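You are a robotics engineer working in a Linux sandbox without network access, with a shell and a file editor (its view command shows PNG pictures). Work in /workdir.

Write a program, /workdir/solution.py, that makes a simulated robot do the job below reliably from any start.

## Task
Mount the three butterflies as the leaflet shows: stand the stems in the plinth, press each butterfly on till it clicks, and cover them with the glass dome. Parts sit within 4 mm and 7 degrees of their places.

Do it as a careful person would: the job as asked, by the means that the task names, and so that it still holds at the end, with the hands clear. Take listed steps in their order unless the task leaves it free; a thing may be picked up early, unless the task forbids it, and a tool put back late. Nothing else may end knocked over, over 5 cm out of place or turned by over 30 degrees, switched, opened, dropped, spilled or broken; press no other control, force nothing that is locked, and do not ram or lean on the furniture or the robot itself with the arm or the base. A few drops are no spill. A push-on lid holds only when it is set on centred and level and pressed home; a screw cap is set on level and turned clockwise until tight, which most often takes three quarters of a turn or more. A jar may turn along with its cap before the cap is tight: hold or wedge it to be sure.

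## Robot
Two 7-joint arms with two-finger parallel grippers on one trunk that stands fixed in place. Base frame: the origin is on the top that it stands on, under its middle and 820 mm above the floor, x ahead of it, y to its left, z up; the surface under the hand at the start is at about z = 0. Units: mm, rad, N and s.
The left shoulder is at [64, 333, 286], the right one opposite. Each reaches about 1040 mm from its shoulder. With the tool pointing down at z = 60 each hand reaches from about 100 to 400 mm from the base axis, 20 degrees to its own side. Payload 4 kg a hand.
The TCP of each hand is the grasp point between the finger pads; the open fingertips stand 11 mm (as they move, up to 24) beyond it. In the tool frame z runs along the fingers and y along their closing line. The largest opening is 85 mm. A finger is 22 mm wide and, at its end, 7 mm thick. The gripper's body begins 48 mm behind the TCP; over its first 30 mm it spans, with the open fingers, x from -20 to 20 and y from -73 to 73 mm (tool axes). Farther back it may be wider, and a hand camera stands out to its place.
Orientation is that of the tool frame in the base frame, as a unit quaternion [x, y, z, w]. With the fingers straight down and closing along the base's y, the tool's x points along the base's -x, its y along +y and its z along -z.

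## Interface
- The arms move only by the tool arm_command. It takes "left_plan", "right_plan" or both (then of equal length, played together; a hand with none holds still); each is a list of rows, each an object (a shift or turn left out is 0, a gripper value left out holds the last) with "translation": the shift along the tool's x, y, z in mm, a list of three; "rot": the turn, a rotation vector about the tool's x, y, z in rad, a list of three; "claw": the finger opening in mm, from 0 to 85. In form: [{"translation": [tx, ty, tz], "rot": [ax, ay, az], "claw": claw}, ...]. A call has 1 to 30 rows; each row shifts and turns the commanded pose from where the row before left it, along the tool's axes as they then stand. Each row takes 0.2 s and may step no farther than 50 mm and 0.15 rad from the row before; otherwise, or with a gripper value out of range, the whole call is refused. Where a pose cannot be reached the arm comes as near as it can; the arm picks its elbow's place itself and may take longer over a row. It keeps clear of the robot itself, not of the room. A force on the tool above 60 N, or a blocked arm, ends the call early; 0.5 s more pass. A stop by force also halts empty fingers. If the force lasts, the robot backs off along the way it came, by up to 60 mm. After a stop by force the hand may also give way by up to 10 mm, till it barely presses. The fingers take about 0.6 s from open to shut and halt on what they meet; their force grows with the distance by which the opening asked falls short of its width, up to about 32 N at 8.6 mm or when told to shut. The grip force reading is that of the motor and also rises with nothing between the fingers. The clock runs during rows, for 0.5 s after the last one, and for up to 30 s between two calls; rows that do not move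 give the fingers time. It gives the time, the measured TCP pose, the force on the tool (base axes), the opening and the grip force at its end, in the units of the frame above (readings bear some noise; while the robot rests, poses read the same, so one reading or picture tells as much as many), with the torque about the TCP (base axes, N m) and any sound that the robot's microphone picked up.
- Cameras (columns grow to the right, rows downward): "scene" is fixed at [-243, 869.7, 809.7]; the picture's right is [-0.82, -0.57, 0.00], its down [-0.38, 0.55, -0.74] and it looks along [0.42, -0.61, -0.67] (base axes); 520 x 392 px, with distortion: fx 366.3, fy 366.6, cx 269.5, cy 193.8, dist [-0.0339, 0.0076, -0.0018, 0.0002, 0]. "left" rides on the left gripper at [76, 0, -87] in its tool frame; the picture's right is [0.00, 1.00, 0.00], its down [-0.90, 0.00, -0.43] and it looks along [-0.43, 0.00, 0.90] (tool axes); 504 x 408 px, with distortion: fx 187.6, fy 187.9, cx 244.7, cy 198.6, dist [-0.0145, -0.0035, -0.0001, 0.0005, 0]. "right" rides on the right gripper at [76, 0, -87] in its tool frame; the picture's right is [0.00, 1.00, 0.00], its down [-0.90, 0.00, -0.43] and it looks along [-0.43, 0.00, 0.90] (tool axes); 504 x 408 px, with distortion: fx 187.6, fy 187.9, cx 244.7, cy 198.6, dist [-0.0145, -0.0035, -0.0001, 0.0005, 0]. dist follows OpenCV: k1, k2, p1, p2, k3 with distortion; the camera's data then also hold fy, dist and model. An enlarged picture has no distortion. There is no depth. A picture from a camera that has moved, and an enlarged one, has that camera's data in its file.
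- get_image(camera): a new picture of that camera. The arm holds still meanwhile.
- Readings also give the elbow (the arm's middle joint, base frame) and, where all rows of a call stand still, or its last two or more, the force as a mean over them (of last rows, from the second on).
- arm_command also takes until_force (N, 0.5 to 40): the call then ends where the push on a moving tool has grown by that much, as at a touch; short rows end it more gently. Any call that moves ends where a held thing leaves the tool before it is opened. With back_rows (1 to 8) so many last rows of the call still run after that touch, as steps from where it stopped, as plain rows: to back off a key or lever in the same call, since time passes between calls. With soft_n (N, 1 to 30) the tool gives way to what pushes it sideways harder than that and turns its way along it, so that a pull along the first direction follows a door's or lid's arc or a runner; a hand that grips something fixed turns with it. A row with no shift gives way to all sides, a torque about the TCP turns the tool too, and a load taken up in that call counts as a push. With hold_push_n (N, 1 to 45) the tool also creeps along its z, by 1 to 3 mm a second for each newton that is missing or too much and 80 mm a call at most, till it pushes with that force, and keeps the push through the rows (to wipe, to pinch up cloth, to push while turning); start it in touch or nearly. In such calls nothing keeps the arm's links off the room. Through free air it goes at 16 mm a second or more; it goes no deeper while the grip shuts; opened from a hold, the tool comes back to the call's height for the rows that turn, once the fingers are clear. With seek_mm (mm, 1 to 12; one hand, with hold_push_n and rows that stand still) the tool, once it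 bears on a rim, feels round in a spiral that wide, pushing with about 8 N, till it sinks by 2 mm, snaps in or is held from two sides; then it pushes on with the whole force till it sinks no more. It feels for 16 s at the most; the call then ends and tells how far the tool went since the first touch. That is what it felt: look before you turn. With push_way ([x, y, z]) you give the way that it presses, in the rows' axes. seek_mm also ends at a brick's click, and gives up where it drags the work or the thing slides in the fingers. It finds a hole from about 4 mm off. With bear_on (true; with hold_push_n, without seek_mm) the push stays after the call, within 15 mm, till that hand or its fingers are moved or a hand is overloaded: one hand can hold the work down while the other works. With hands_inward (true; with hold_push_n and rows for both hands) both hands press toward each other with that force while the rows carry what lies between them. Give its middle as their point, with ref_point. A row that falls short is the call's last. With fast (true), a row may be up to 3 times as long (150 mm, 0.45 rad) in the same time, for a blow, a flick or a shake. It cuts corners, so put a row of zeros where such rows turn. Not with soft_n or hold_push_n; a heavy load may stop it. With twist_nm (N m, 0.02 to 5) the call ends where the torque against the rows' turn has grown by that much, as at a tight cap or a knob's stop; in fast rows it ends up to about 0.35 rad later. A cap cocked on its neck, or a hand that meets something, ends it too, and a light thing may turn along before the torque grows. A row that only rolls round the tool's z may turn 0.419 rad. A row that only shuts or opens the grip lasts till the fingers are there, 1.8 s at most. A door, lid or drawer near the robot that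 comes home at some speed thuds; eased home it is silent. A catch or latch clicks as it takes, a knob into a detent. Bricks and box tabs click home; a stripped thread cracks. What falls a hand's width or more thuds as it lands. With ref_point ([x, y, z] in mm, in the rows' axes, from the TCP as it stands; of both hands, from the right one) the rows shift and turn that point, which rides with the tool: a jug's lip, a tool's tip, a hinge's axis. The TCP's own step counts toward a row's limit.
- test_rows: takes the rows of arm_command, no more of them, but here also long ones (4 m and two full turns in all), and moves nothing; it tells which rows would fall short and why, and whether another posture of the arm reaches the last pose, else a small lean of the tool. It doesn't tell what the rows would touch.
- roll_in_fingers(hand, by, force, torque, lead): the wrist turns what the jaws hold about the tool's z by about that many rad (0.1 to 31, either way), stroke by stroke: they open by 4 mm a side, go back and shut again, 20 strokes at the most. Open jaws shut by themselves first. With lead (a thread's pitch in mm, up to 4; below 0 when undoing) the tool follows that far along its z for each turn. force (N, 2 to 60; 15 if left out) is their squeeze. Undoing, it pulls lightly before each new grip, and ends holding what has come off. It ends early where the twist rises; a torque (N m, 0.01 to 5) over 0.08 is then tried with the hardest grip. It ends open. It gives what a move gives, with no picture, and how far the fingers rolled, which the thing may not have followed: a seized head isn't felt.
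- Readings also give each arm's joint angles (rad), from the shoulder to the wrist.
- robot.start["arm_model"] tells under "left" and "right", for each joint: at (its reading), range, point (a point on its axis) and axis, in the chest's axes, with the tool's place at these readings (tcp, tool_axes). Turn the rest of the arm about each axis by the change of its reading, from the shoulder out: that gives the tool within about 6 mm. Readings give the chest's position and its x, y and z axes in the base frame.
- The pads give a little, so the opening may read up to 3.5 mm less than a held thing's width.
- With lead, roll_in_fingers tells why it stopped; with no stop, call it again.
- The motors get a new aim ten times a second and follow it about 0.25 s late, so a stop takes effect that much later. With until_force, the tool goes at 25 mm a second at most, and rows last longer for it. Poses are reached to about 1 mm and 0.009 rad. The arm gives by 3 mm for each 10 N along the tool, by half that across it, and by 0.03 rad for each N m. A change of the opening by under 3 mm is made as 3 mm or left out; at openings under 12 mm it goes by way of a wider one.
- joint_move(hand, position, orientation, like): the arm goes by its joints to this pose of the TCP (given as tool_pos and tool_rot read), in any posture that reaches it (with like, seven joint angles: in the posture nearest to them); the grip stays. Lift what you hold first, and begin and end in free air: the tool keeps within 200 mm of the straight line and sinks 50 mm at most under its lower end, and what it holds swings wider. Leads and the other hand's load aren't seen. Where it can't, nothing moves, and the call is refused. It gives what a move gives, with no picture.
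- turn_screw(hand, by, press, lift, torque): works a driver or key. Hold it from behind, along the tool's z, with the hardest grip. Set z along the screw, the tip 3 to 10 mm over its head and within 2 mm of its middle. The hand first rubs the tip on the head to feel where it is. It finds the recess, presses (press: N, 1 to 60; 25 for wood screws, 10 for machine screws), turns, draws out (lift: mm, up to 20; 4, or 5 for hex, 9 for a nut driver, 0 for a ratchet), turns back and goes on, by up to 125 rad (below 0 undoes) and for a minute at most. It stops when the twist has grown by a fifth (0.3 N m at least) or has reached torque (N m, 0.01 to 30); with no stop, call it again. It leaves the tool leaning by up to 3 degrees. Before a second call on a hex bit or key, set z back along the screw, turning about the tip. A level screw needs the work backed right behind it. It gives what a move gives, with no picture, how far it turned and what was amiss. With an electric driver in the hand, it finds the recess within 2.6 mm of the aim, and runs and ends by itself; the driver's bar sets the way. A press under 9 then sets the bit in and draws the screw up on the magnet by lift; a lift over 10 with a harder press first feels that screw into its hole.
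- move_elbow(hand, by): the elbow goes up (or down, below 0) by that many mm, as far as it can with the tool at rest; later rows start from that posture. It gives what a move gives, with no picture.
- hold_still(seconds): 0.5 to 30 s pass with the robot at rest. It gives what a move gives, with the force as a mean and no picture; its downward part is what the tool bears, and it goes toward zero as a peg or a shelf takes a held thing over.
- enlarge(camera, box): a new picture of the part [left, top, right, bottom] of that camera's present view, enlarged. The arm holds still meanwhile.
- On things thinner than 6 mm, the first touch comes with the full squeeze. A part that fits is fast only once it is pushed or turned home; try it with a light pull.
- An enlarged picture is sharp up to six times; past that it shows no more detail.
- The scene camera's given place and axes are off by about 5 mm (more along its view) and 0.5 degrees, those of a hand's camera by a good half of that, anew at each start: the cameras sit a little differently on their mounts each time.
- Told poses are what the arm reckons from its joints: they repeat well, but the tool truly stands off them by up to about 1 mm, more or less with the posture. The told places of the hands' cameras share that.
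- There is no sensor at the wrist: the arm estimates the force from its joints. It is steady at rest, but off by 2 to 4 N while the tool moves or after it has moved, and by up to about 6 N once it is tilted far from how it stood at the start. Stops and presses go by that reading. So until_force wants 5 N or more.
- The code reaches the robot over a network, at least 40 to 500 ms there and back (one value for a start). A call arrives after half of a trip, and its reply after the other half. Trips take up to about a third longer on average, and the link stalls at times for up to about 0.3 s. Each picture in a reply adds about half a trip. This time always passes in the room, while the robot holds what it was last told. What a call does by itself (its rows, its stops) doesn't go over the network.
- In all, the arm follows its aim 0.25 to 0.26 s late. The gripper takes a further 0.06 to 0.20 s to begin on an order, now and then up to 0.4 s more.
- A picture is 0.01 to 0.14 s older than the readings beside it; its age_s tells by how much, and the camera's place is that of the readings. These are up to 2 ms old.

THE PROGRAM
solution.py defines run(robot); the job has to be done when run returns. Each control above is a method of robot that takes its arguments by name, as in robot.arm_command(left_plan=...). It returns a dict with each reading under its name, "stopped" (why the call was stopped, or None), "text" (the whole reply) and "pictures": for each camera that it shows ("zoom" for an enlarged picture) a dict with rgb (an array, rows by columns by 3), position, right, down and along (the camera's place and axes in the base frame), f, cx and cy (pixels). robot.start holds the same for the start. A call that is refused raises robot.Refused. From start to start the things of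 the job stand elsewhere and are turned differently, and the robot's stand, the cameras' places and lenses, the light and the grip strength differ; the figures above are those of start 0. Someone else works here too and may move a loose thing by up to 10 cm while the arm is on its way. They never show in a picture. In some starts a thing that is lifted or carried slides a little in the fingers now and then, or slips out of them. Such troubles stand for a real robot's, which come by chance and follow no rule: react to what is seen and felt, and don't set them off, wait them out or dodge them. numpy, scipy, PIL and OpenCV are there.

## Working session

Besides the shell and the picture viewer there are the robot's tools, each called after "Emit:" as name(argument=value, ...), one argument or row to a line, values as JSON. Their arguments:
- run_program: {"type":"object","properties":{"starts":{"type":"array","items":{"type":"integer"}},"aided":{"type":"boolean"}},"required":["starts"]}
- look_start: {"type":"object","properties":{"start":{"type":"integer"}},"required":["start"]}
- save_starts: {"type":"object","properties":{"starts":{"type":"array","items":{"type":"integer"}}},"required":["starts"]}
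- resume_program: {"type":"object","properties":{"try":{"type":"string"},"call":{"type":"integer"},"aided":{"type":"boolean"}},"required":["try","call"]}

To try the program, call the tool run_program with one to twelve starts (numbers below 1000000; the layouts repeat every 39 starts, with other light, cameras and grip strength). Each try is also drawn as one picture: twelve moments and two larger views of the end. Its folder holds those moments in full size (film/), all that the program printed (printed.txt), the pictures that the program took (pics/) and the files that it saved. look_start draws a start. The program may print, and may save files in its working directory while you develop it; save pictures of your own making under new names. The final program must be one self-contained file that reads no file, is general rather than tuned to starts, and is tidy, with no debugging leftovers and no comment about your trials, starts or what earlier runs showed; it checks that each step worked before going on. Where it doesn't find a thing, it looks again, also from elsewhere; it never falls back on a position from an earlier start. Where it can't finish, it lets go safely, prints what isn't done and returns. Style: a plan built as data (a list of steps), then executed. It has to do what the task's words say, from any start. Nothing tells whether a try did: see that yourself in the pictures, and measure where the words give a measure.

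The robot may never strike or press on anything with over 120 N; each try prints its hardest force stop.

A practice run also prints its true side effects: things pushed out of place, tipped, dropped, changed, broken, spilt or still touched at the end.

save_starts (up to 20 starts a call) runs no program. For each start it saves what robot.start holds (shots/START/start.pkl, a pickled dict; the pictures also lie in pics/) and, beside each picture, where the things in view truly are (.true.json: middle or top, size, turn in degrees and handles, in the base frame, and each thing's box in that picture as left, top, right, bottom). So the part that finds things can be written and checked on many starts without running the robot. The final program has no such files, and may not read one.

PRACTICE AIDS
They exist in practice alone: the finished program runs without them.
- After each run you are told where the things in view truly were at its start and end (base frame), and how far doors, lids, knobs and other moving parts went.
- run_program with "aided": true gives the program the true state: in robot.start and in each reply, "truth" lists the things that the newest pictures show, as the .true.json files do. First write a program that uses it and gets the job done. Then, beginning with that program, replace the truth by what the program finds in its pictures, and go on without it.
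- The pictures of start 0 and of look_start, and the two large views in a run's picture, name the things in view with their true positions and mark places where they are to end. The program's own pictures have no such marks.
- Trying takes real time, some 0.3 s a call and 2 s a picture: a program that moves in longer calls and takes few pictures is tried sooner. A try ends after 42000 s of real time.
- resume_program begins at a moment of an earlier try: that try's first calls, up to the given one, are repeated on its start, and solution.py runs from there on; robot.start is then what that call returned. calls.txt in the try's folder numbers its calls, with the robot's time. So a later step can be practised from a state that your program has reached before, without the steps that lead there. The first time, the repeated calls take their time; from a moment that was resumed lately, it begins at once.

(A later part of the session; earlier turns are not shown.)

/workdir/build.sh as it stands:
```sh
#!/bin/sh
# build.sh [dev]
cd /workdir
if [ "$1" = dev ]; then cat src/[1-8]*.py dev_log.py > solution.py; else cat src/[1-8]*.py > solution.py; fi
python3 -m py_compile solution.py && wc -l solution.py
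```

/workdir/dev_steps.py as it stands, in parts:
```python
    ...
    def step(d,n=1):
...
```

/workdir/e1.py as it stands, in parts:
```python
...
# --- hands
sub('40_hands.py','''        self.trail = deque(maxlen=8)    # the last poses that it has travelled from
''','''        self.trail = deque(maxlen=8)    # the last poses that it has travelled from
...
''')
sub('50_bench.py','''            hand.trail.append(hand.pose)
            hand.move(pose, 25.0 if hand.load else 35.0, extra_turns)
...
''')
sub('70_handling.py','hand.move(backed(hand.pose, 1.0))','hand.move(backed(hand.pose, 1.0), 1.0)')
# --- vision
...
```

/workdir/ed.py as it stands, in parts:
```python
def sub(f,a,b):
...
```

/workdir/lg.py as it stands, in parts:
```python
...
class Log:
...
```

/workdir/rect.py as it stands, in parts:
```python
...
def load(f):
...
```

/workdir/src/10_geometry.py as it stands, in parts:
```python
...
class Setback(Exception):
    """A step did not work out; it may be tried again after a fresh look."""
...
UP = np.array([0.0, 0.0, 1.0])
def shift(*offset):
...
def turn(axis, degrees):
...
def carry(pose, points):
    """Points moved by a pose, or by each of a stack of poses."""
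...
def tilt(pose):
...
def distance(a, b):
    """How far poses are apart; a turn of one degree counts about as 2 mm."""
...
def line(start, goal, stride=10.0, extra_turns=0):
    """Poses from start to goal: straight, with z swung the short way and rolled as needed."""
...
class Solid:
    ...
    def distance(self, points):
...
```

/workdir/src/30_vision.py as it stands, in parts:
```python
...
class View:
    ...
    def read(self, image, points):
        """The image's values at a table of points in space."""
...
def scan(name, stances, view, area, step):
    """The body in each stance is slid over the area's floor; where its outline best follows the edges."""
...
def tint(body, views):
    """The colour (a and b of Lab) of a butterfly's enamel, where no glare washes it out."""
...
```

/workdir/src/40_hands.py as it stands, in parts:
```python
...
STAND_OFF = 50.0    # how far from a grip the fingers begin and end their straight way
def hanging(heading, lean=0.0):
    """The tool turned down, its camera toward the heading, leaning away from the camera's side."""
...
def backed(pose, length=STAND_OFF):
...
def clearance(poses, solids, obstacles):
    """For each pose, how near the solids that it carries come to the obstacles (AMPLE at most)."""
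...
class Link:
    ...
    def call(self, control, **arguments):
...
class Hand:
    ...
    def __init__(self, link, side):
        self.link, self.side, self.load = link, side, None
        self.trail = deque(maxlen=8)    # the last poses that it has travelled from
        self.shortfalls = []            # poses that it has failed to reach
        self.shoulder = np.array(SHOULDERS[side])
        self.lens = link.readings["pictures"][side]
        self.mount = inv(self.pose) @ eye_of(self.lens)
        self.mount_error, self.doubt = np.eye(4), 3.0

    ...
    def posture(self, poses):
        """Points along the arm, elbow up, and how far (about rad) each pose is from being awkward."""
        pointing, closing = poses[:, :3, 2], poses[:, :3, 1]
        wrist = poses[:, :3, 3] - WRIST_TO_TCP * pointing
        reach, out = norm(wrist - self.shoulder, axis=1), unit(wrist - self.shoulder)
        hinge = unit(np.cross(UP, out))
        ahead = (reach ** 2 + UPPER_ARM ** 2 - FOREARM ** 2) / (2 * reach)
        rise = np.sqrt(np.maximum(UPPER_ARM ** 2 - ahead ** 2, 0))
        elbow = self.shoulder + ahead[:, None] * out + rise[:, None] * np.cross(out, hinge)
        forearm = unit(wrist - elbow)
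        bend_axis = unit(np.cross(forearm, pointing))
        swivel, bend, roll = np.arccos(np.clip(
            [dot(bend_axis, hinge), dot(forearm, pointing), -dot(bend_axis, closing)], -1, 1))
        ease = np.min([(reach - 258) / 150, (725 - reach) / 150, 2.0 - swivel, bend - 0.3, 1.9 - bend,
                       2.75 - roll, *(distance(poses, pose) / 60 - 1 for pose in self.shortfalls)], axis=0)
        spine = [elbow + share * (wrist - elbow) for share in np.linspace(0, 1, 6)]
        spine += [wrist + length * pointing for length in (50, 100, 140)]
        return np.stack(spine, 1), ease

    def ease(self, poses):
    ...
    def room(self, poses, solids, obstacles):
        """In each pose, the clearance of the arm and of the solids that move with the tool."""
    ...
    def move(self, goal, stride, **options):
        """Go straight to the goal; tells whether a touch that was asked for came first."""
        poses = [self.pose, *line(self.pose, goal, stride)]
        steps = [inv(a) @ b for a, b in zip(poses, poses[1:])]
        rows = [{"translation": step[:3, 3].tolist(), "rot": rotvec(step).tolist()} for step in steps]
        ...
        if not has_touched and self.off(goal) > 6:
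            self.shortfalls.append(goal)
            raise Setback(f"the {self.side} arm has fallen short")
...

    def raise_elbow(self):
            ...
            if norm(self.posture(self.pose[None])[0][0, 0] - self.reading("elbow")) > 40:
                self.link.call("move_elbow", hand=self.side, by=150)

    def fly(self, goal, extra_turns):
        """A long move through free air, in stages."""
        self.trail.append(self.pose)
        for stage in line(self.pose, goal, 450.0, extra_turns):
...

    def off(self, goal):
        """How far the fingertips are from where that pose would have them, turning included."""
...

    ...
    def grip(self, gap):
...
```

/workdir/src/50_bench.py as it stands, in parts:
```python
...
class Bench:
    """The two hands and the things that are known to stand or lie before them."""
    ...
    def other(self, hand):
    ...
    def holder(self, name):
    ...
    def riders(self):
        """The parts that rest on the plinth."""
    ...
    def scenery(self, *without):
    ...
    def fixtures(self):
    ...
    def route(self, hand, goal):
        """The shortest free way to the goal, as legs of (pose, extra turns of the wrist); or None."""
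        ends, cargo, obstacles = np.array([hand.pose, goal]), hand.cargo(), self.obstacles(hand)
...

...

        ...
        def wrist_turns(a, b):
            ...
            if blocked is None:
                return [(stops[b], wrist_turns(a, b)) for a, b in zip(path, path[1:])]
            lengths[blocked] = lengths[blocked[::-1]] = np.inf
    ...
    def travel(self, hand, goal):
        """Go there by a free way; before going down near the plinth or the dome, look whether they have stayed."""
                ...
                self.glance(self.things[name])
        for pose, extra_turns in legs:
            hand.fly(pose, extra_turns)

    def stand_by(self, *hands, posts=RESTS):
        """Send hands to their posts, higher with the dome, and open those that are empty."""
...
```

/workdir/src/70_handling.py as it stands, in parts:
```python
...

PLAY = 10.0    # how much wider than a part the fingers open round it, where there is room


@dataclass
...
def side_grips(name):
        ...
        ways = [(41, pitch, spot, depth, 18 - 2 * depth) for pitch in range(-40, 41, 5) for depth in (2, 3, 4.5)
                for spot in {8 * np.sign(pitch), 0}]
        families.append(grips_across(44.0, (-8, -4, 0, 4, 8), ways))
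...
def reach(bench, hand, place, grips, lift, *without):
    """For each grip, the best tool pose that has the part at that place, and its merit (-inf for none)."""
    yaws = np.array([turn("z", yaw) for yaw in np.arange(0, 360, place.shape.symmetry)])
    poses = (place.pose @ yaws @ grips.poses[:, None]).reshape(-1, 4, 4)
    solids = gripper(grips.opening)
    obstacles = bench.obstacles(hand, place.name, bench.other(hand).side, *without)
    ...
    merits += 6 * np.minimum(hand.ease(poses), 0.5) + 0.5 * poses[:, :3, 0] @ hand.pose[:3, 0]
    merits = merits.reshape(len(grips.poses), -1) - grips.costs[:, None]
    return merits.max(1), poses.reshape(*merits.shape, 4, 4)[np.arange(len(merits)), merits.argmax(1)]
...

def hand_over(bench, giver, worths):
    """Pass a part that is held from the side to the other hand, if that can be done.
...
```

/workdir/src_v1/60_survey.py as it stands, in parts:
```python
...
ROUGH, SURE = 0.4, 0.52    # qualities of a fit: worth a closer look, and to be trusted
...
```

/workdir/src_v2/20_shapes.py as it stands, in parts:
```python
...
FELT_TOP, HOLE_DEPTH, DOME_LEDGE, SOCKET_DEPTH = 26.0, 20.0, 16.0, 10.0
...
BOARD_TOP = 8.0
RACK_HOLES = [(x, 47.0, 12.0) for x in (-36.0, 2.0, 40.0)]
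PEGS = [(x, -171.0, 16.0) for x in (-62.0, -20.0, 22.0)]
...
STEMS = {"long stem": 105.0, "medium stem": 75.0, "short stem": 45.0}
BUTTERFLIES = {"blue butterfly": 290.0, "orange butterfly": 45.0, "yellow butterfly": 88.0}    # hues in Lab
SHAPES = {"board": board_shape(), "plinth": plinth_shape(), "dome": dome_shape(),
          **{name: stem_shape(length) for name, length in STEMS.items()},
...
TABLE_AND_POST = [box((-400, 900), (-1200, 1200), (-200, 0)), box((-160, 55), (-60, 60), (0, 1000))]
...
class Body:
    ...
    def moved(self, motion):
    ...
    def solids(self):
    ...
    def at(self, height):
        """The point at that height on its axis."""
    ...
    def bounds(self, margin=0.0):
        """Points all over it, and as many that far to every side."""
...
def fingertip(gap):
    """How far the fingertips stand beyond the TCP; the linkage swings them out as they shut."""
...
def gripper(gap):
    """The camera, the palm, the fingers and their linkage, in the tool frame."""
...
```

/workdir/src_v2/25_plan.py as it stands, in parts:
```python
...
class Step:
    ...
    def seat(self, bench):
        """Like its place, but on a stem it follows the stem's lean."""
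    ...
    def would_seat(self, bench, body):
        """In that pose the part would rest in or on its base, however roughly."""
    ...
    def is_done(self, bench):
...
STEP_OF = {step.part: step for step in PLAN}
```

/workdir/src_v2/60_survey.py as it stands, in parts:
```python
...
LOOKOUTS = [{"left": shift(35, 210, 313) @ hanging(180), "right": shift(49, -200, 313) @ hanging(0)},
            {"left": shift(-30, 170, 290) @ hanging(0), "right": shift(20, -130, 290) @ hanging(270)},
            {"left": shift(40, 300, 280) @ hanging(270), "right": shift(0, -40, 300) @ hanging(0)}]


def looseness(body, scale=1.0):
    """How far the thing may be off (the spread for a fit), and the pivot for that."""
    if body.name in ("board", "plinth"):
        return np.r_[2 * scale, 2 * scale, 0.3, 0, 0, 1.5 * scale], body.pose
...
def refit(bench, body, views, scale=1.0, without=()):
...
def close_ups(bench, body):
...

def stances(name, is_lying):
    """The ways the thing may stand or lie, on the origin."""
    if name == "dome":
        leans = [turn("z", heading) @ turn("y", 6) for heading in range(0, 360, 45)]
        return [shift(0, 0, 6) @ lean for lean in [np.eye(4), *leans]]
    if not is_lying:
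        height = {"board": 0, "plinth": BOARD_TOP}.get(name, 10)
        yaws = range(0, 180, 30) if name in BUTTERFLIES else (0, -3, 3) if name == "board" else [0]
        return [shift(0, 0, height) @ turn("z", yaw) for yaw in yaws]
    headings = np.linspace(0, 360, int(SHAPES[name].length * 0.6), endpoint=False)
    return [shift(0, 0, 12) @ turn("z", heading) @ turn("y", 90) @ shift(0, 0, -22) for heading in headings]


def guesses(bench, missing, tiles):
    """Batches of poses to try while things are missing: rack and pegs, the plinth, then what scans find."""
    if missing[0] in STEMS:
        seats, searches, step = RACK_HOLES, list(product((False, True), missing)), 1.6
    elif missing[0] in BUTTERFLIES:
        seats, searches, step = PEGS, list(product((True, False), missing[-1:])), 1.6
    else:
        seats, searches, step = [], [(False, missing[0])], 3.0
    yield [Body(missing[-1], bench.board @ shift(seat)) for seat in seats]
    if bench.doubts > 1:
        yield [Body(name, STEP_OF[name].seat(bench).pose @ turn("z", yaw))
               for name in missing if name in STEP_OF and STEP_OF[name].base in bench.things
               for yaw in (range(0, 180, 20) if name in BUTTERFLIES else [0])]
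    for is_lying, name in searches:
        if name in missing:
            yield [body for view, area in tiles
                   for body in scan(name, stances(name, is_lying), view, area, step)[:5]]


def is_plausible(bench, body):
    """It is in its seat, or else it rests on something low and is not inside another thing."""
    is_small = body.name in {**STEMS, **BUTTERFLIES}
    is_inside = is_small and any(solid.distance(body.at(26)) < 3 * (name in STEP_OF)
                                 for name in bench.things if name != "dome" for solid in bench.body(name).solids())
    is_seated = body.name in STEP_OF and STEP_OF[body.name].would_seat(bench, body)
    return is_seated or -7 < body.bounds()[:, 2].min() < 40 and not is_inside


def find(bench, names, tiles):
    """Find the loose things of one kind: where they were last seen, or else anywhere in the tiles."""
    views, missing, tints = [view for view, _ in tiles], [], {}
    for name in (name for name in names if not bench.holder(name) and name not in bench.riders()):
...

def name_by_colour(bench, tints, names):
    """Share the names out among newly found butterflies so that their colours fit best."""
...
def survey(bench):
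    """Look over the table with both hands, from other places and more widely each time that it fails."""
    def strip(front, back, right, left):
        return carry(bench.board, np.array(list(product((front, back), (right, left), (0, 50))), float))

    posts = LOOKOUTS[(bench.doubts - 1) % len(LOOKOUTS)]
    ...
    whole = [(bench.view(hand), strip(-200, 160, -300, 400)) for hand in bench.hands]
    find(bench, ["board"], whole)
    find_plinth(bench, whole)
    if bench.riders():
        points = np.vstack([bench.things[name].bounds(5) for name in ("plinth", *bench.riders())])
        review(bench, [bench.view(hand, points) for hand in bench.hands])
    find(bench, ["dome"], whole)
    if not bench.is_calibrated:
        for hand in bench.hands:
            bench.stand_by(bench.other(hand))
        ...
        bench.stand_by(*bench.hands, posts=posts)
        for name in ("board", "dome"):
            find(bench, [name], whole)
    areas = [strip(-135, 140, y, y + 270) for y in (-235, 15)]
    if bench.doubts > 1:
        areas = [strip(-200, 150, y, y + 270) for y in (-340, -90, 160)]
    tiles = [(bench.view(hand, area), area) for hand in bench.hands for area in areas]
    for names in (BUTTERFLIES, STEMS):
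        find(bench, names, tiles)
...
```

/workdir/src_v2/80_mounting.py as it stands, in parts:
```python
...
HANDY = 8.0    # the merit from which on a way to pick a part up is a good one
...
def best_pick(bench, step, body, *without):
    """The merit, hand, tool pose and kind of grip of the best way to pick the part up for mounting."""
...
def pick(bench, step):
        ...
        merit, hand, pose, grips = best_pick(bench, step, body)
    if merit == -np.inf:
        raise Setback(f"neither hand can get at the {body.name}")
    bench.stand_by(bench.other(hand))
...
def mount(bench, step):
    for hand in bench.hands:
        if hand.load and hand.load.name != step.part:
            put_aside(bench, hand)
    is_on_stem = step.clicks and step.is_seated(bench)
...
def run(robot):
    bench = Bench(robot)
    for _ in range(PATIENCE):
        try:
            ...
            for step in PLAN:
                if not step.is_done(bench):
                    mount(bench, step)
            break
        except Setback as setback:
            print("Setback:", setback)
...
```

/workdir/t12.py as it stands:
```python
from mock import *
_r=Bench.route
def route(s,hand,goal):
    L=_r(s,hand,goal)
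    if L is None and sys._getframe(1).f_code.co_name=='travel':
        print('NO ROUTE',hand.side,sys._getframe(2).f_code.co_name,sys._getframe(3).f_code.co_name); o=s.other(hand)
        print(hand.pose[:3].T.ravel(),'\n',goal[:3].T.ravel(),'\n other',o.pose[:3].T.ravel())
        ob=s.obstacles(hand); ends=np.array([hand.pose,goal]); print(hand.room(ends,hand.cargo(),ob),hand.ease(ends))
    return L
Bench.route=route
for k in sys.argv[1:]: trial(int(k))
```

```bash
cd /workdir && cat > e2.py <<'EOF'
from ed import sub
sub('40_hands.py','''        self.shortfalls = []            # poses that it has failed to reach
''','')
sub('40_hands.py',''', *(distance(poses, pose) / 60 - 1 for pose in self.shortfalls)]''',']')
s=open('src/40_hands.py').read(); a=s.index('            self.shortfalls.append'); b=s.index('    def off(')
s=s[:a]+'''            self.link.call("move_elbow", hand=self.side, by=150)
            raise Setback(f"the {self.side} arm has fallen short")
        return has_touched

'''+s[b:]
open('src/40_hands.py','w').write(s)
sub('50_bench.py','''"""The shortest free way to the goal, as legs of (pose, extra turns of the wrist); or None."""''','''"""The shortest free way to the goal, or None; its legs come in stages of less than half a turn."""''')
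sub('50_bench.py','''return [(stops[b], wrist_turns(a, b)) for a, b in zip(path, path[1:])]''','''return [line(stops[a], stops[b], 700.0, wrist_turns(a, b)) for a, b in zip(path, path[1:])]''')
sub('50_bench.py','''        for pose, extra_turns in legs:
            hand.fly(pose, extra_turns)
''','''        for leg in legs:
            hand.trail.append(hand.pose)
            for stage in leg:
                hand.move(stage, 25.0 if hand.load else 35.0)
''')
# --- survey
sub('60_survey.py','''            {"left": shift(-30, 170, 290) @ hanging(0), "right": shift(20, -130, 290) @ hanging(270)},
            {"left": shift(40, 300, 280) @ hanging(270), "right": shift(0, -40, 300) @ hanging(0)}]''','''            {"left": shift(20, 255, 290) @ hanging(0), "right": shift(-20, -60, 290) @ hanging(0)},
            {"left": shift(-60, 120, 290) @ hanging(180), "right": shift(20, -195, 290) @ hanging(225)}]''')
s=open('src/60_survey.py').read(); a=s.index('def stances('); b=s.index('def name_by_colour')
s=s[:a]+'''def stances(name, is_lying):
    """The ways the thing may stand or lie, on the origin."""
    if name == "dome":
        leans = [turn("z", heading) @ shift(0, 0, -2) @ turn("y", 6) for heading in range(0, 360, 45)]
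        return [np.eye(4), *leans]
    if not is_lying:
        yaws = range(0, 180, 30) if name in BUTTERFLIES else (0, -3, 3) if name == "board" else [0]
        return [turn("z", yaw) for yaw in yaws]
    headings = np.linspace(0, 360, int(SHAPES[name].length * 0.6), endpoint=False)
    return [shift(0, 0, 5) @ turn("z", heading) @ turn("y", 90) @ shift(0, 0, -22) for heading in headings]


def sightings(bench, name, is_lying, tiles):
    """What scans of the tiles find, slid along the line of sight to each level where something would bear it."""
    bearers = [solid for solid in TABLE_AND_POST + bench.scenery() if not solid.is_clear]
    for view, area in tiles:
        for body in scan(name, stances(name, is_lying), view, area, 1.6 if name in SMALL_PARTS else 3.0)[:5]:
            ray = body.at(22) - view.eye[:3, 3]
            for level in {"board": [0], "dome": LEVELS[:2]}.get(name, LEVELS):
                slid = body.moved(shift(ray * (level - area[:, 2].min()) / ray[2]))
                if name not in SMALL_PARTS or -3 < clearance(slid.pose[None], slid.shape.solids, bearers)[0] < 4:
                    yield slid


def guesses(bench, missing, tiles):
    """Batches of poses to try while things are missing: rack and pegs, the plinth, then what scans find."""
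    if missing[0] in STEMS:
        seats, searches = RACK_HOLES, list(product(missing, [False])) + list(product(missing, [True]))
    elif missing[0] in BUTTERFLIES:
        seats, searches = PEGS, [(missing[-1], True), (missing[-1], False)]
    else:
        seats, searches = [], [(missing[0], False)]
    yield [Body(missing[-1], bench.board @ shift(seat)) for seat in seats]
    if bench.doubts > 1:
        yield [Body(name, STEP_OF[name].seat(bench).pose @ turn("z", yaw))
               for name in missing if name in STEP_OF and STEP_OF[name].base in bench.things
               for yaw in (range(0, 180, 20) if name in BUTTERFLIES else [0])]
    for name, is_lying in searches:
        if name in missing:
            yield sightings(bench, name, is_lying, tiles)


def is_plausible(bench, body):
    """It is in its seat, or else it rests on something low and is not inside another thing."""
    is_inside = body.name in SMALL_PARTS and any(
        solid.distance(body.at(26)) < 3 * (name in STEP_OF)
        for name in bench.things if name != "dome" for solid in bench.body(name).solids())
    is_seated = body.name in STEP_OF and STEP_OF[body.name].would_seat(bench, body)
    return is_seated or -7 < body.bounds()[:, 2].min() < 40 and not is_inside


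def is_convincing(bench, result):
    """A small part has to show in both cameras, till every lookout has been tried."""
    least = 0.3 if result.body.name in SMALL_PARTS and bench.doubts <= len(LOOKOUTS) else 0.0
    is_well_seen = result.seen.min() >= least and result.seen.sum() > 0.4
    return result.is_sure and is_well_seen and is_plausible(bench, result.body)


def check_on(bench, name):
    """Measure a loose thing where it was last seen, and forget it if it does not show there."""
    result = refit(bench, bench.things[name], close_ups(bench, bench.things[name]), 1.5)
    if result.is_sure:
        bench.things[name] = result.body
    elif result.seen.max() > 0.3:
        del bench.things[name]


def find(bench, names, tiles):
    """Find the loose things of one kind: where they were last seen, or else anywhere in the tiles."""
    names = [name for name in names if not bench.holder(name) and name not in bench.riders()]
    for name in [name for name in names if name in bench.things]:
        check_on(bench, name)
    sought = [name for name in names if name not in bench.things]
    views, missing, tints = [view for view, _ in tiles], list(sought), {}
    for batch in guesses(bench, missing, tiles) if missing else ():
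        fits = [refit(bench, body, views, 2.0) for body in batch if is_plausible(bench, body)]
        for rough in sorted(fits, key=lambda result: -result.evidence)[:6]:
            if missing and rough.quality > ROUGH and is_plausible(bench, rough.body):
                near = close_ups(bench, Body(missing[0], rough.body.pose))
                rivals = missing if missing[0] in STEMS else missing[:1]
                result = max((refit(bench, Body(name, rough.body.pose), near) for name in rivals),
                             key=lambda result: result.evidence)
                if is_convincing(bench, result):
                    bench.things[result.body.name] = result.body
                    missing.remove(result.body.name)
                    if result.body.name in BUTTERFLIES:
                        tints[result.body.name] = tint(result.body, near)
    if tints:
        name_by_colour(bench, tints, sought)


def insist_on(bench, names):
    missing = [name for name in names if name not in bench.things]
    if missing:
        raise Setback("cannot find the " + " and the ".join(missing))


'''+s[b:]
open('src/60_survey.py','w').write(s)
sub('60_survey.py','''

def looseness(''','''
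LEVELS = (0.0, BOARD_TOP, 17.0, BOARD_TOP + FELT_TOP)    # table, board, propped up, felt


def looseness(''')
sub('60_survey.py','''    def strip(front, back, right, left):
        return carry(bench.board, np.array(list(product((front, back), (right, left), (0, 50))), float))
''','''    def strip(front, back, right, left, frame=None, floor=5):
        corners = np.array(list(product((front, back), (right, left), (floor, floor + 45))), float)
        return carry(bench.board if frame is None else frame, corners)
''')
sub('60_survey.py','''    find(bench, ["board"], whole)
    find_plinth''','''    find(bench, ["board"], whole)
    insist_on(bench, ["board"])
    find_plinth''')
sub('60_survey.py','''    find(bench, ["dome"], whole)
    if not''','''    find(bench, ["dome"], whole)
    insist_on(bench, ["dome"])
    if not''')
sub('60_survey.py','''        for name in ("board", "dome"):
            find(bench, [name], whole)
''','''        for name in ("board", "dome"):
            check_on(bench, name)
        insist_on(bench, ["board", "dome"])
''')
sub('60_survey.py','''for y in (-340, -90, 160)]
''','''for y in (-340, -90, 160)]
        areas.append(strip(-65, 65, -65, 65, bench.things["plinth"].pose, FELT_TOP))
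''')
sub('60_survey.py','''        find(bench, names, tiles)
    bench.doubts = 0''','''        find(bench, names, tiles)
    insist_on(bench, SMALL_PARTS)
    bench.doubts = 0''')
sub('20_shapes.py','''SHAPES = {"board"''','''SMALL_PARTS = (*STEMS, *BUTTERFLIES)
SHAPES = {"board"''')
# --- handling
sub('70_handling.py','''                for spot in {8 * np.sign(pitch), 0}]''','''                for spot in (-8, 0, 8)]''')
sub('70_handling.py','''    """For each grip, the best tool pose that has the part at that place, and its merit (-inf for none)."""''','''    """For each grip, the best tool pose that has the part at that place, and its merit (-inf for none).

    Once a step has failed, chance has a share in the merits, so that it is tried in other ways.
    """''')
sub('70_handling.py','''    merits = merits.reshape(len(grips.poses), -1) - grips.costs[:, None]''','''    merits += np.random.default_rng(bench.retries).normal(0, min(bench.retries, 3), len(merits))
    merits = merits.reshape(len(grips.poses), -1) - grips.costs[:, None]''')
sub('70_handling.py','''def hand_over(''','''def push_strokes(bench, hand, body, way):
    """Tool poses from which shut fingers could push a lying part along the way, and the room on each stroke."""
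    knob = body.at(26.5 if body.name in STEMS else 6)
    poses = np.array([shift(knob - 24 * way - 2 * UP) @ hanging(heading, lean) @ shift(0, 0, -fingertip(0))
                      for heading, lean in product(range(0, 360, 30), (-15, 0, 15))])
    obstacles = bench.obstacles(hand, body.name, bench.other(hand).side)
    descent = [backed(poses, back) for back in (0, 20, STAND_OFF)]
    stroke = [shift(share * PUSH * way) @ poses for share in (0.25, 0.5, 0.75, 1)]
    rooms = [np.where(hand.ease(test) > 0.1, hand.room(test, gripper(0), obstacles), 0) for test in descent + stroke]
    return poses, np.min(rooms + [clearance(test, gripper(0), body.solids()) for test in descent], axis=0)


def nudge(bench, body, rate):
    """Push a lying part with shut fingers to the place nearby that rates best; tells whether there was a way."""
    others, choices = bench.fixtures() + bench.scenery(body.name), []
    for bearing in range(0, 360, 30):
        way = turn("z", bearing)[:3, 0]
        track = np.array([shift(length * way + 3 * UP) @ body.pose for length in range(0, 26, 5)])
        gaps = clearance(track, body.shape.solids, others)
        for hand in bench.hands if gaps.min() > min(gaps[0], 1) - 2 else ():
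            poses, rooms = push_strokes(bench, hand, body, way)
            if rooms.max() > 0.8:
                merit = max(rate(body.moved(shift(25 * way))), -20) + min(rooms.max(), 3)
                choices.append((merit, hand, poses[rooms.argmax()], way))
    if choices:
        _, hand, pose, way = max(choices, key=lambda choice: choice[0])
        bench.stand_by(bench.other(hand))
        hand.grip(0)
        bench.travel(hand, backed(pose))
        if not hand.move(pose, 4.0, until_force=8):
            hand.move(shift(PUSH * way) @ pose, 3.0, until_force=7)
            hand.move(shift(-4 * way) @ hand.pose, 4.0)
        hand.move(backed(hand.pose), 10.0)
    return bool(choices)


def hand_over(''')
sub('70_handling.py','''where there is room
''','''where there is room
PUSH = 36.0    # the fingers' stroke when they push a part clear
''')
sub('80_mounting.py','''    if merit == -np.inf:
        raise Setback(f"neither''','''    if tilt(body.pose) > 45 and (merit == -np.inf or merit < HANDY and bench.retries % 3 == 2):
        if nudge(bench, body, lambda pushed: best_pick(bench, step, pushed)[0]):
            raise Setback(f"the {body.name} had to be pushed clear")
    if merit == -np.inf:
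        raise Setback(f"neither''')
sub('80_mounting.py','''        if hand.load and hand.load.name != step.part:
            put_aside''','''        if hand.load and (hand.load.name != step.part or bench.retries > 1):
            put_aside''')
sub('80_mounting.py','''    bench = Bench(robot)
''','''    bench, begun = Bench(robot), []
''')
sub('80_mounting.py','''                if not step.is_done(bench):
                    mount''','''                if not step.is_done(bench):
                    bench.retries = begun.count(step)
                    begun.append(step)
                    mount''')
EOF
python3 e2.py && ./build.sh && sed -n '/^def survey/,$p' src/60_survey.py
```

```text
1692 solution.py
def survey(bench):
    """Look over the table with both hands, from other places and more widely each time that it fails."""
    def strip(front, back, right, left, frame=None, floor=5):
        corners = np.array(list(product((front, back), (right, left), (floor, floor + 45))), float)
        return carry(bench.board if frame is None else frame, corners)

    posts = LOOKOUTS[(bench.doubts - 1) % len(LOOKOUTS)]
    bench.stand_by(*bench.hands, posts=posts)
    whole = [(bench.view(hand), strip(-200, 160, -300, 400)) for hand in bench.hands]
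    find(bench, ["board"], whole)
    insist_on(bench, ["board"])
    find_plinth(bench, whole)
    if bench.riders():
        points = np.vstack([bench.things[name].bounds(5) for name in ("plinth", *bench.riders())])
        review(bench, [bench.view(hand, points) for hand in bench.hands])
    find(bench, ["dome"], whole)
    insist_on(bench, ["dome"])
    if not bench.is_calibrated:
        for hand in bench.hands:
            bench.stand_by(bench.other(hand))
            calibrate(bench, hand)
        bench.is_calibrated = True
        bench.stand_by(*bench.hands, posts=posts)
        for name in ("board", "dome"):
            check_on(bench, name)
        insist_on(bench, ["board", "dome"])
    areas = [strip(-135, 140, y, y + 270) for y in (-235, 15)]
    if bench.doubts > 1:
        areas = [strip(-200, 150, y, y + 270) for y in (-340, -90, 160)]
        areas.append(strip(-65, 65, -65, 65, bench.things["plinth"].pose, FELT_TOP))
    tiles = [(bench.view(hand, area), area) for hand in bench.hands for area in areas]
    for names in (BUTTERFLIES, STEMS):
        find(bench, names, tiles)
    insist_on(bench, SMALL_PARTS)
    bench.doubts = 0
```

```bash
cd /workdir && cat > t28.py <<'EOF'
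from lg import *
class B(Bench):
    def __init__(s): s.things={}; s.hands=[]; s.doubts=1
for run,name,lying in (('019_start46','short stem',False),('019_start50','short stem',False),('019_start48','short stem',False),('019_start41','blue butterfly',True),('019_start54','orange butterfly',True),('019_start47','blue butterfly',True)):
    g=Log(run); b=B()
    k=next(k for k,e in enumerate(g.L) if e['tag'][0]=='find' and len(e['views'])==4)
    for e in g.L[:k]:
        if e['quality']>.7 and e['name'] in('board','plinth','dome'): b.things[e['name']]=Body(e['name'],e['pose'])
    V=g.views(k); areas=[carry(b.board,np.array(list(product((-135,140),(y,y+270),(5,50))),float)) for y in (-235,15)]
    tiles=list(zip(V,areas*2)); t=time.process_time()
    S=[x for x in sightings(b,name,lying,tiles) if is_plausible(b,x)]; t1=time.process_time()
    F=sorted([refit(b,x,V,2.) for x in S],key=lambda r:-r.evidence)
    print(run,len(S),round(t1-t),round(time.process_time()-t1),next(e['truth']['centre'] for e in g.L if e['name']==name and e['truth']))
    for f in F[:6]: print('  ',f.body.at(22).round(1),round(tilt(f.body.pose)),f.shares,f.seen,round(f.quality,2),round(f.evidence))
EOF
python3 t28.py
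```

```text
019_start46 20 1 5 [274.0, -34.0, 23.0]
   [273.3 -33.2  22.8] 1 [0.   0.48 0.   0.61] [0. 1. 0. 1.] 0.54 32
   [273.3 -33.2  22.7] 1 [0.   0.47 0.   0.61] [0. 1. 0. 1.] 0.54 32
   [ 416.5 -107.    27.2] 6 [0.96 0.97 0.   0.31] [0.14 0.14 0.   0.93] 0.46 7
   [ 273.1 -421.4   29.2] 8 [0.12 0.   0.71 0.  ] [0.9 0.  1.  0. ] 0.43 3
   [ 350.9 -421.8   28.6] 2 [0.3  0.   0.46 0.  ] [0.84 0.   1.   0.  ] 0.39 -8
   [ 414.8 -114.2   29.2] 5 [0.   0.   0.   0.32] [0.   0.   0.   0.95] 0.32 -13
019_start50 21 1 5 [305.0, -28.0, 23.0]
   [305.  -27.   22.1] 1 [0.   0.74 0.   0.72] [0. 1. 0. 1.] 0.73 81
   [305.  -26.9  22. ] 1 [0.   0.74 0.   0.72] [0. 1. 0. 1.] 0.73 80
   [ 222.8 -422.2   28.2] 8 [0.1  0.   0.74 0.  ] [0.89 0.   1.   0.  ] 0.44 4
   [ 263.2 -421.9   29.8] 2 [0.23 0.   0.54 0.  ] [0.89 0.   0.95 0.  ] 0.39 -7
   [ 304.4 -422.6   32.8] 2 [0.28 0.   0.46 0.  ] [0.95 0.   1.   0.  ] 0.37 -12
   [ 264.5 -422.6   37.5] 1 [0.24 0.   0.5  0.  ] [1. 0. 1. 0.] 0.37 -13
019_start48 18 1 5 [256.0, -182.0, 31.0]
   [ 256.9 -181.4   29.5] 1 [0.67 0.66 0.65 0.67] [0.95 0.95 0.93 0.93] 0.66 119
   [ 256.9 -181.4   29.5] 1 [0.66 0.65 0.63 0.67] [0.95 0.95 0.93 0.93] 0.65 115
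   [ 274.7 -422.5   29.7] 8 [0.12 0.   0.73 0.  ] [0.91 0.   1.   0.  ] 0.44 5
   [ 356.3 -423.1   38.2] 1 [0.24 0.   0.47 0.  ] [1. 0. 1. 0.] 0.35 -17
   [ 264.6 -400.5   29.1] 5 [0.58 0.   0.04 0.  ] [0.93 0.   0.95 0.  ] 0.31 -27
   [ 303.6 -398.    31.7] 12 [0.5 0.  0.1 0. ] [1. 0. 1. 0.] 0.3 -31
019_start41 22 17 11 [197.0, -405.0, 13.0]
   [ 196.  -406.1   12.3] 99 [0.74 0.   0.59 0.  ] [1. 0. 1. 0.] 0.67 226
   [ 196.  -406.1   12.4] 99 [0.74 0.   0.59 0.  ] [1. 0. 1. 0.] 0.66 224
   [ 196.1 -406.    12.9] 99 [0.74 0.   0.58 0.  ] [1. 0. 1. 0.] 0.66 224
   [243.7 -64.7  15.2] 119 [0.   0.17 0.   0.37] [0.   0.97 0.   0.97] 0.27 -132
   [ 298.4 -439.3   20.9] 92 [0.4  0.   0.14 0.  ] [0.98 0.   1.   0.  ] 0.27 -136
   [ 212.1 -425.9   23.1] 87 [0.31 0.   0.2  0.  ] [1. 0. 1. 0.] 0.25 -153
019_start54 19 17 11 [364.0, -310.0, 12.0]
   [ 363.8 -310.3   12.4] 103 [0.67 0.68 0.62 0.64] [1.   1.   1.   0.83] 0.65 410
   [ 363.7 -310.3   12.4] 103 [0.67 0.68 0.62 0.64] [1.   1.   1.   0.83] 0.65 410
   [ 361.5 -304.6   20.2] 98 [0.56 0.57 0.2  0.2 ] [1. 1. 1. 1.] 0.38 -71
   [193.6   2.4   4.6] 106 [0.   0.17 0.   0.27] [0.   0.24 0.   1.  ] 0.25 -95
   [190.7  -5.2   9. ] 102 [0.   0.19 0.   0.27] [0.   0.27 0.   1.  ] 0.25 -99
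   [179.8  -6.6   2.9] 101 [0.   0.22 0.   0.29] [0.   0.47 0.   1.  ] 0.26 -105
019_start47 24 17 13 [244.0, -368.0, 14.0]
   [ 242.3 -367.1   12. ] 104 [0.7  0.   0.62 0.  ] [1. 0. 1. 0.] 0.66 220
   [ 242.4 -366.9   12.8] 104 [0.7  0.   0.62 0.  ] [1. 0. 1. 0.] 0.66 216
   [ 242.3 -367.1   11.9] 104 [0.69 0.   0.62 0.  ] [1. 0. 1. 0.] 0.65 215
   [ 242.5 -363.2   16.6] 105 [0.7  0.   0.18 0.  ] [1. 0. 1. 0.] 0.44 20
   [ 347.8 -387.7   19.1] 92 [0.41 0.   0.14 0.  ] [0.96 0.   1.   0.  ] 0.27 -134
   [269.6  10.1   7.2] 92 [0.   0.14 0.   0.37] [0.   0.92 0.   0.86] 0.25 -139
```

```bash
cd /workdir && (timeout 500 python3 t12.py 2 7 11 > o1.txt 2>&1 &  timeout 500 python3 t12.py 1 17 22 > o2.txt 2>&1; wait); cat o1.txt o2.txt; ./build.sh dev
```

```text
2 [ 275. -250.] r:long(10) l:medium(0) l:short(0) r:yellow(30) l:orange(20) r:blue(26w) hand_over l:blue(65) r:dome(0) OK calls 149 rows 1199 ease 0.02 cpu 37
7 [ 325. -250.] r:long(10) l:medium(10) r:short(20) r:yellow(20) r:orange(20) r:blue(20w) hand_over l:blue(58) r:dome(0) OK calls 160 rows 1330 ease 0.09 cpu 94
11 [ 275. -250.] r:long(10) l:medium(10) l:short(0) r:yellow(30) l:orange(20) r:dome(0) put_down l:blue(2) hand_over r:blue(50) r:dome(0) OK calls 165 rows 1236 ease 0.01 cpu 48
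1 [ 275. -250.] r:long(10) l:medium(0) l:short(0) r:yellow(30) l:orange(20) l:blue(3) hand_over r:blue(52) r:dome(0) OK calls 144 rows 1111 ease 0.04 cpu 40
17 [ 275. -250.] r:long(10) l:medium(0) l:short(10) r:yellow(30) l:orange(15w) hand_over r:orange(52) l:blue(20) r:dome(0) OK calls 148 rows 1201 ease -0.09 cpu 43
22 [ 275. -250.] r:long(10) l:medium(0) l:short(0) r:yellow(30) l:orange(20) l:blue(2w) hand_over r:blue(41) r:dome(0) OK calls 146 rows 1189 ease 0.00 cpu 41
1738 solution.py
```

Emit:
run_program(
  starts=[79,80,85,89,90,91,95,96,97,98,99,101],
  aided=true,
)

```text
start 79: the program ran to its end; ended at 619 s after 421 calls; force stops 0; side effects: none; picture: runs/022_start79/film.png
truly, at the start (base frame, mm): long brass stem middle [315.0, -203.0, 65.0], turned -90.0 degrees; medium brass stem middle [239.0, -203.0, 50.0], turned -90.0 degrees; short brass stem middle [347.0, -207.0, 31.0], turned -157.0 degrees; glass dome middle [290.0, -67.0, 98.0], turned 92.0 degrees; blue enamel butterfly middle [202.0, -394.0, 15.0], turned 38.0 degrees; orange enamel butterfly middle [297.0, -421.0, 38.0], turned -90.0 degrees; yellow enamel butterfly middle [255.0, -421.0, 38.0], turned -90.0 degrees; nail lamp plug middle [618.0, -150.0, 260.0], turned -90.0 degrees; wax warmer plug middle [618.0, 50.0, 260.0], turned -90.0 degrees; curling wand cord middle [500.0, -446.0, 49.0]; nail lamp cord middle [603.0, -141.0, 81.0]; curling wand switch middle [235.0, -530.0, 44.0], turned to -0.0 degrees (shut 0.0, open 50.0); rechargeable cell middle [341.0, -531.0, 8.0], turned -70.0 degrees; curling wand plug middle [618.0, -440.0, 260.0], turned -90.0 degrees; battery charger plug middle [618.0, -505.0, 260.0], turned -90.0 degrees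; nail lamp button middle [505.0, -275.0, 109.0], slid to -0.0 (shut 0.0, open 3.0)
truly, at the end (base frame, mm): long brass stem middle [296.0, -306.0, 67.0], turned -103.0 degrees; medium brass stem middle [264.0, -288.0, 52.0], turned -15.0 degrees; short brass stem middle [265.0, -323.0, 37.0], turned 119.0 degrees; glass dome middle [290.0, -67.0, 98.0], turned 92.0 degrees; blue enamel butterfly middle [201.0, -393.0, 15.0], turned 38.0 degrees; orange enamel butterfly middle [264.0, -288.0, 101.0], turned -89.0 degrees; yellow enamel butterfly middle [265.0, -323.0, 71.0], turned -89.0 degrees; lavender oil bottle pump middle [349.0, -715.0, 157.0], slid to -0.0 (shut 0.0, open 14.0); hair dryer switch middle [313.0, 263.0, 48.0], turned to -0.0 degrees (shut 0.0, open 50.0); roller heater lid middle [484.0, 215.0, 102.0], turned to -0.0 degrees (shut 0.0, open 95.0); hair dryer middle [295.0, 230.0, 36.0], turned -90.0 degrees; curling wand switch middle [235.0, -530.0, 44.0], turned to -0.0 degrees (shut 0.0, open 50.0); lavender oil bottle middle [355.0, -715.0, 67.0], turned -90.0 degrees; curling wand middle [240.0, -630.0, 18.0], turned -90.0 degrees; roller heater switch middle [415.0, 140.0, 28.0], turned to -0.0 degrees (shut 0.0, open 50.0); hot roller middle [320.0, 320.0, 30.0], turned 90.0 degrees
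truly, parts that move: curling wand switch turns from 0 (shut) to 50 (open) degrees: -0 at the start, -0 to -0 on the way, -0 at the end; nail lamp button slides from 0 (shut) to 3 (open) mm: -0 at the start, -0 to -0 on the way, -0 at the end; wax heat dial turns from 0 (shut) to 140 (open) degrees: 0 at the start, 0 to 0 on the way, 0 at the end; lavender oil bottle pump slides from 0 (shut) to 14 (open) mm: -0 at the start, -0 to -0 on the way, -0 at the end; oil diffuser lid turns from 0 (shut) to 100 (open) degrees: -0 at the start, -0 to -0 on the way, -0 at the end; roller heater switch turns from 0 (shut) to 50 (open) degrees: -0 at the start, -0 to -0 on the way, -0 at the end; hair dryer switch turns from 0 (shut) to 50 (open) degrees: -0 at the start, -0 to -0 on the way, -0 at the end; roller heater lid turns from 0 (shut) to 95 (open) degrees: -0 at the start, -0 to -0 on the way, -0 at the end

start 80: the program ran to its end; ended at 637 s after 393 calls; force stops 0; side effects: none; picture: runs/022_start80/film.png
truly, at the start (base frame, mm): long brass stem middle [315.0, -203.0, 65.0], turned -90.0 degrees; medium brass stem middle [239.0, -203.0, 50.0], turned -90.0 degrees; short brass stem middle [354.0, -208.0, 31.0], turned -144.0 degrees; glass dome middle [292.0, -83.0, 98.0], turned 178.0 degrees; blue enamel butterfly middle [197.0, -405.0, 13.0], turned -98.0 degrees; orange enamel butterfly middle [297.0, -421.0, 38.0], turned -90.0 degrees; yellow enamel butterfly middle [255.0, -421.0, 38.0], turned -90.0 degrees; nail lamp plug middle [618.0, -150.0, 260.0], turned -90.0 degrees; wax warmer plug middle [618.0, 50.0, 260.0], turned -90.0 degrees; perfume bottle middle [543.0, -467.0, 517.0], turned -98.0 degrees; perfume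 bottle middle [539.0, -533.0, 515.0], turned -92.0 degrees; perfume bottle middle [524.0, -603.0, 510.0], turned -91.0 degrees; battery charger plug middle [618.0, -505.0, 260.0], turned -90.0 degrees; curling wand plug middle [618.0, -440.0, 260.0], turned -90.0 degrees; toothbrush charger plug middle [618.0, -350.0, 260.0], turned -90.0 degrees; nail lamp cord middle [603.0, -142.0, 81.0]
truly, at the end (base frame, mm): long brass stem middle [295.0, -306.0, 67.0], turned -90.0 degrees; medium brass stem middle [265.0, -288.0, 52.0], turned -121.0 degrees; short brass stem middle [264.0, -324.0, 37.0], turned -68.0 degrees; glass dome middle [292.0, -83.0, 98.0], turned 178.0 degrees; blue enamel butterfly middle [196.0, -405.0, 13.0], turned -98.0 degrees; orange enamel butterfly middle [265.0, -288.0, 101.0], turned 87.0 degrees; yellow enamel butterfly middle [264.0, -324.0, 71.0], turned -90.0 degrees; lavender oil bottle pump middle [349.0, -715.0, 157.0], slid to -0.0 (shut 0.0, open 14.0); hair dryer switch middle [313.0, 263.0, 48.0], turned to -0.0 degrees (shut 0.0, open 50.0); roller heater lid middle [484.0, 215.0, 102.0], turned to -0.0 degrees (shut 0.0, open 95.0); hair dryer middle [295.0, 230.0, 36.0], turned -90.0 degrees; curling wand switch middle [235.0, -530.0, 44.0], turned to -0.0 degrees (shut 0.0, open 50.0); lavender oil bottle middle [355.0, -715.0, 67.0], turned -90.0 degrees; perfume bottle middle [524.0, -603.0, 510.0], turned -91.0 degrees; curling wand middle [240.0, -630.0, 18.0], turned -90.0 degrees; roller heater switch middle [415.0, 140.0, 28.0], turned to -0.0 degrees (shut 0.0, open 50.0)
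truly, parts that move: wax heat dial turns from 0 (shut) to 140 (open) degrees: 0 at the start, 0 to 0 on the way, 0 at the end; lavender oil bottle pump slides from 0 (shut) to 14 (open) mm: -0 at the start, -0 to -0 on the way, -0 at the end; curling wand switch turns from 0 (shut) to 50 (open) degrees: -0 at the start, -0 to -0 on the way, -0 at the end; nail lamp button slides from 0 (shut) to 3 (open) mm: -0 at the start, -0 to -0 on the way, -0 at the end; roller heater switch turns from 0 (shut) to 50 (open) degrees: -0 at the start, -0 to -0 on the way, -0 at the end; hair dryer switch turns from 0 (shut) to 50 (open) degrees: -0 at the start, -0 to -0 on the way, -0 at the end; roller heater lid turns from 0 (shut) to 95 (open) degrees: -0 at the start, -0 to -0 on the way, -0 at the end; roller drawer slides from 0 (shut) to 240 (open) mm: 0 at the start, 0 to 0 on the way, 0 at the end

start 85: the program ran to its end; ended at 686 s after 356 calls; force stops 0; side effects: none; picture: runs/022_start85/film.png
truly, at the start (base frame, mm): long brass stem middle [365.0, -203.0, 65.0], turned -90.0 degrees; medium brass stem middle [289.0, -203.0, 50.0], turned -90.0 degrees; short brass stem middle [274.0, -34.0, 23.0], turned -90.0 degrees; glass dome middle [359.0, -88.0, 98.0], turned -9.0 degrees; blue enamel butterfly middle [242.0, -437.0, 12.0], turned -2.0 degrees; orange enamel butterfly middle [347.0, -421.0, 38.0], turned -90.0 degrees; yellow enamel butterfly middle [305.0, -421.0, 38.0], turned -90.0 degrees; battery charger plug middle [668.0, -505.0, 260.0], turned -90.0 degrees; oil diffuser plug middle [668.0, -640.0, 260.0], turned -90.0 degrees; lavender oil bottle pump middle [399.0, -715.0, 157.0], slid to -0.0 (shut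 0.0, open 14.0); oil diffuser lid middle [540.0, -700.0, 108.0], turned to -0.0 degrees (shut 0.0, open 100.0); curling wand plug middle [668.0, -440.0, 260.0], turned -90.0 degrees; oil diffuser cord middle [653.0, -629.0, 83.0]; nail lamp plug middle [668.0, -150.0, 260.0], turned -90.0 degrees; wax warmer plug middle [668.0, 50.0, 260.0], turned -90.0 degrees; battery charger cord middle [649.0, -489.0, 86.0]
truly, at the end (base frame, mm): long brass stem middle [346.0, -306.0, 67.0], turned -90.0 degrees; medium brass stem middle [315.0, -288.0, 52.0], turned -105.0 degrees; short brass stem middle [315.0, -324.0, 37.0], turned 76.0 degrees; glass dome middle [359.0, -88.0, 98.0], turned -9.0 degrees; blue enamel butterfly middle [242.0, -437.0, 12.0], turned -1.0 degrees; orange enamel butterfly middle [347.0, -421.0, 38.0], turned -90.0 degrees; yellow enamel butterfly middle [337.0, -385.0, 18.0], turned -42.0 degrees; lavender oil bottle pump middle [399.0, -715.0, 157.0], slid to -0.0 (shut 0.0, open 14.0); hair dryer switch middle [363.0, 263.0, 48.0], turned to -0.0 degrees (shut 0.0, open 50.0); roller heater lid middle [534.0, 215.0, 102.0], turned to -0.0 degrees (shut 0.0, open 95.0); hair dryer middle [345.0, 230.0, 36.0], turned -90.0 degrees; curling wand switch middle [285.0, -530.0, 44.0], turned to -0.0 degrees (shut 0.0, open 50.0); lavender oil bottle middle [405.0, -715.0, 67.0], turned -90.0 degrees; curling wand middle [290.0, -630.0, 18.0], turned -90.0 degrees; roller heater switch middle [465.0, 140.0, 28.0], turned to -0.0 degrees (shut 0.0, open 50.0); oil diffuser lid middle [540.0, -700.0, 108.0], turned to -0.0 degrees (shut 0.0, open 100.0)
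truly, parts that move: lavender oil bottle pump slides from 0 (shut) to 14 (open) mm: -0 at the start, -0 to -0 on the way, -0 at the end; oil diffuser lid turns from 0 (shut) to 100 (open) degrees: -0 at the start, -0 to -0 on the way, -0 at the end; curling wand switch turns from 0 (shut) to 50 (open) degrees: -0 at the start, -0 to -0 on the way, -0 at the end; wax heat dial turns from 0 (shut) to 140 (open) degrees: 0 at the start, 0 to 0 on the way, 0 at the end; nail lamp button slides from 0 (shut) to 3 (open) mm: -0 at the start, -0 to -0 on the way, -0 at the end; make-up lamp switch turns from 0 (shut) to 50 (open) degrees: 50 at the start, 50 to 50 on the way, 50 at the end; roller heater switch turns from 0 (shut) to 50 (open) degrees: -0 at the start, -0 to -0 on the way, -0 at the end; hair dryer switch turns from 0 (shut) to 50 (open) degrees: -0 at the start, -0 to -0 on the way, -0 at the end

start 89: the program ran to its end; ended at 628 s after 387 calls; force stops 0; side effects: none; picture: runs/022_start89/film.png
truly, at the start (base frame, mm): long brass stem middle [315.0, -203.0, 65.0], turned -90.0 degrees; medium brass stem middle [239.0, -203.0, 50.0], turned -90.0 degrees; short brass stem middle [305.0, -28.0, 23.0], turned 153.0 degrees; glass dome middle [213.0, -118.0, 98.0], turned -5.0 degrees; blue enamel butterfly middle [194.0, -203.0, 13.0], turned 0.0 degrees; orange enamel butterfly middle [297.0, -421.0, 38.0], turned -90.0 degrees; yellow enamel butterfly middle [255.0, -421.0, 38.0], turned -90.0 degrees; oil diffuser plug middle [618.0, -640.0, 260.0], turned -90.0 degrees; oil diffuser lid middle [490.0, -700.0, 108.0], turned to -0.0 degrees (shut 0.0, open 100.0); lavender oil bottle pump middle [349.0,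 -715.0, 157.0], slid to -0.0 (shut 0.0, open 14.0); battery charger plug middle [618.0, -505.0, 260.0], turned -90.0 degrees; wax warmer plug middle [618.0, 50.0, 260.0], turned -90.0 degrees; nail lamp plug middle [618.0, -150.0, 260.0], turned -90.0 degrees; curling wand plug middle [618.0, -440.0, 260.0], turned -90.0 degrees; oil diffuser cord middle [603.0, -629.0, 83.0]; battery charger cord middle [599.0, -489.0, 86.0]
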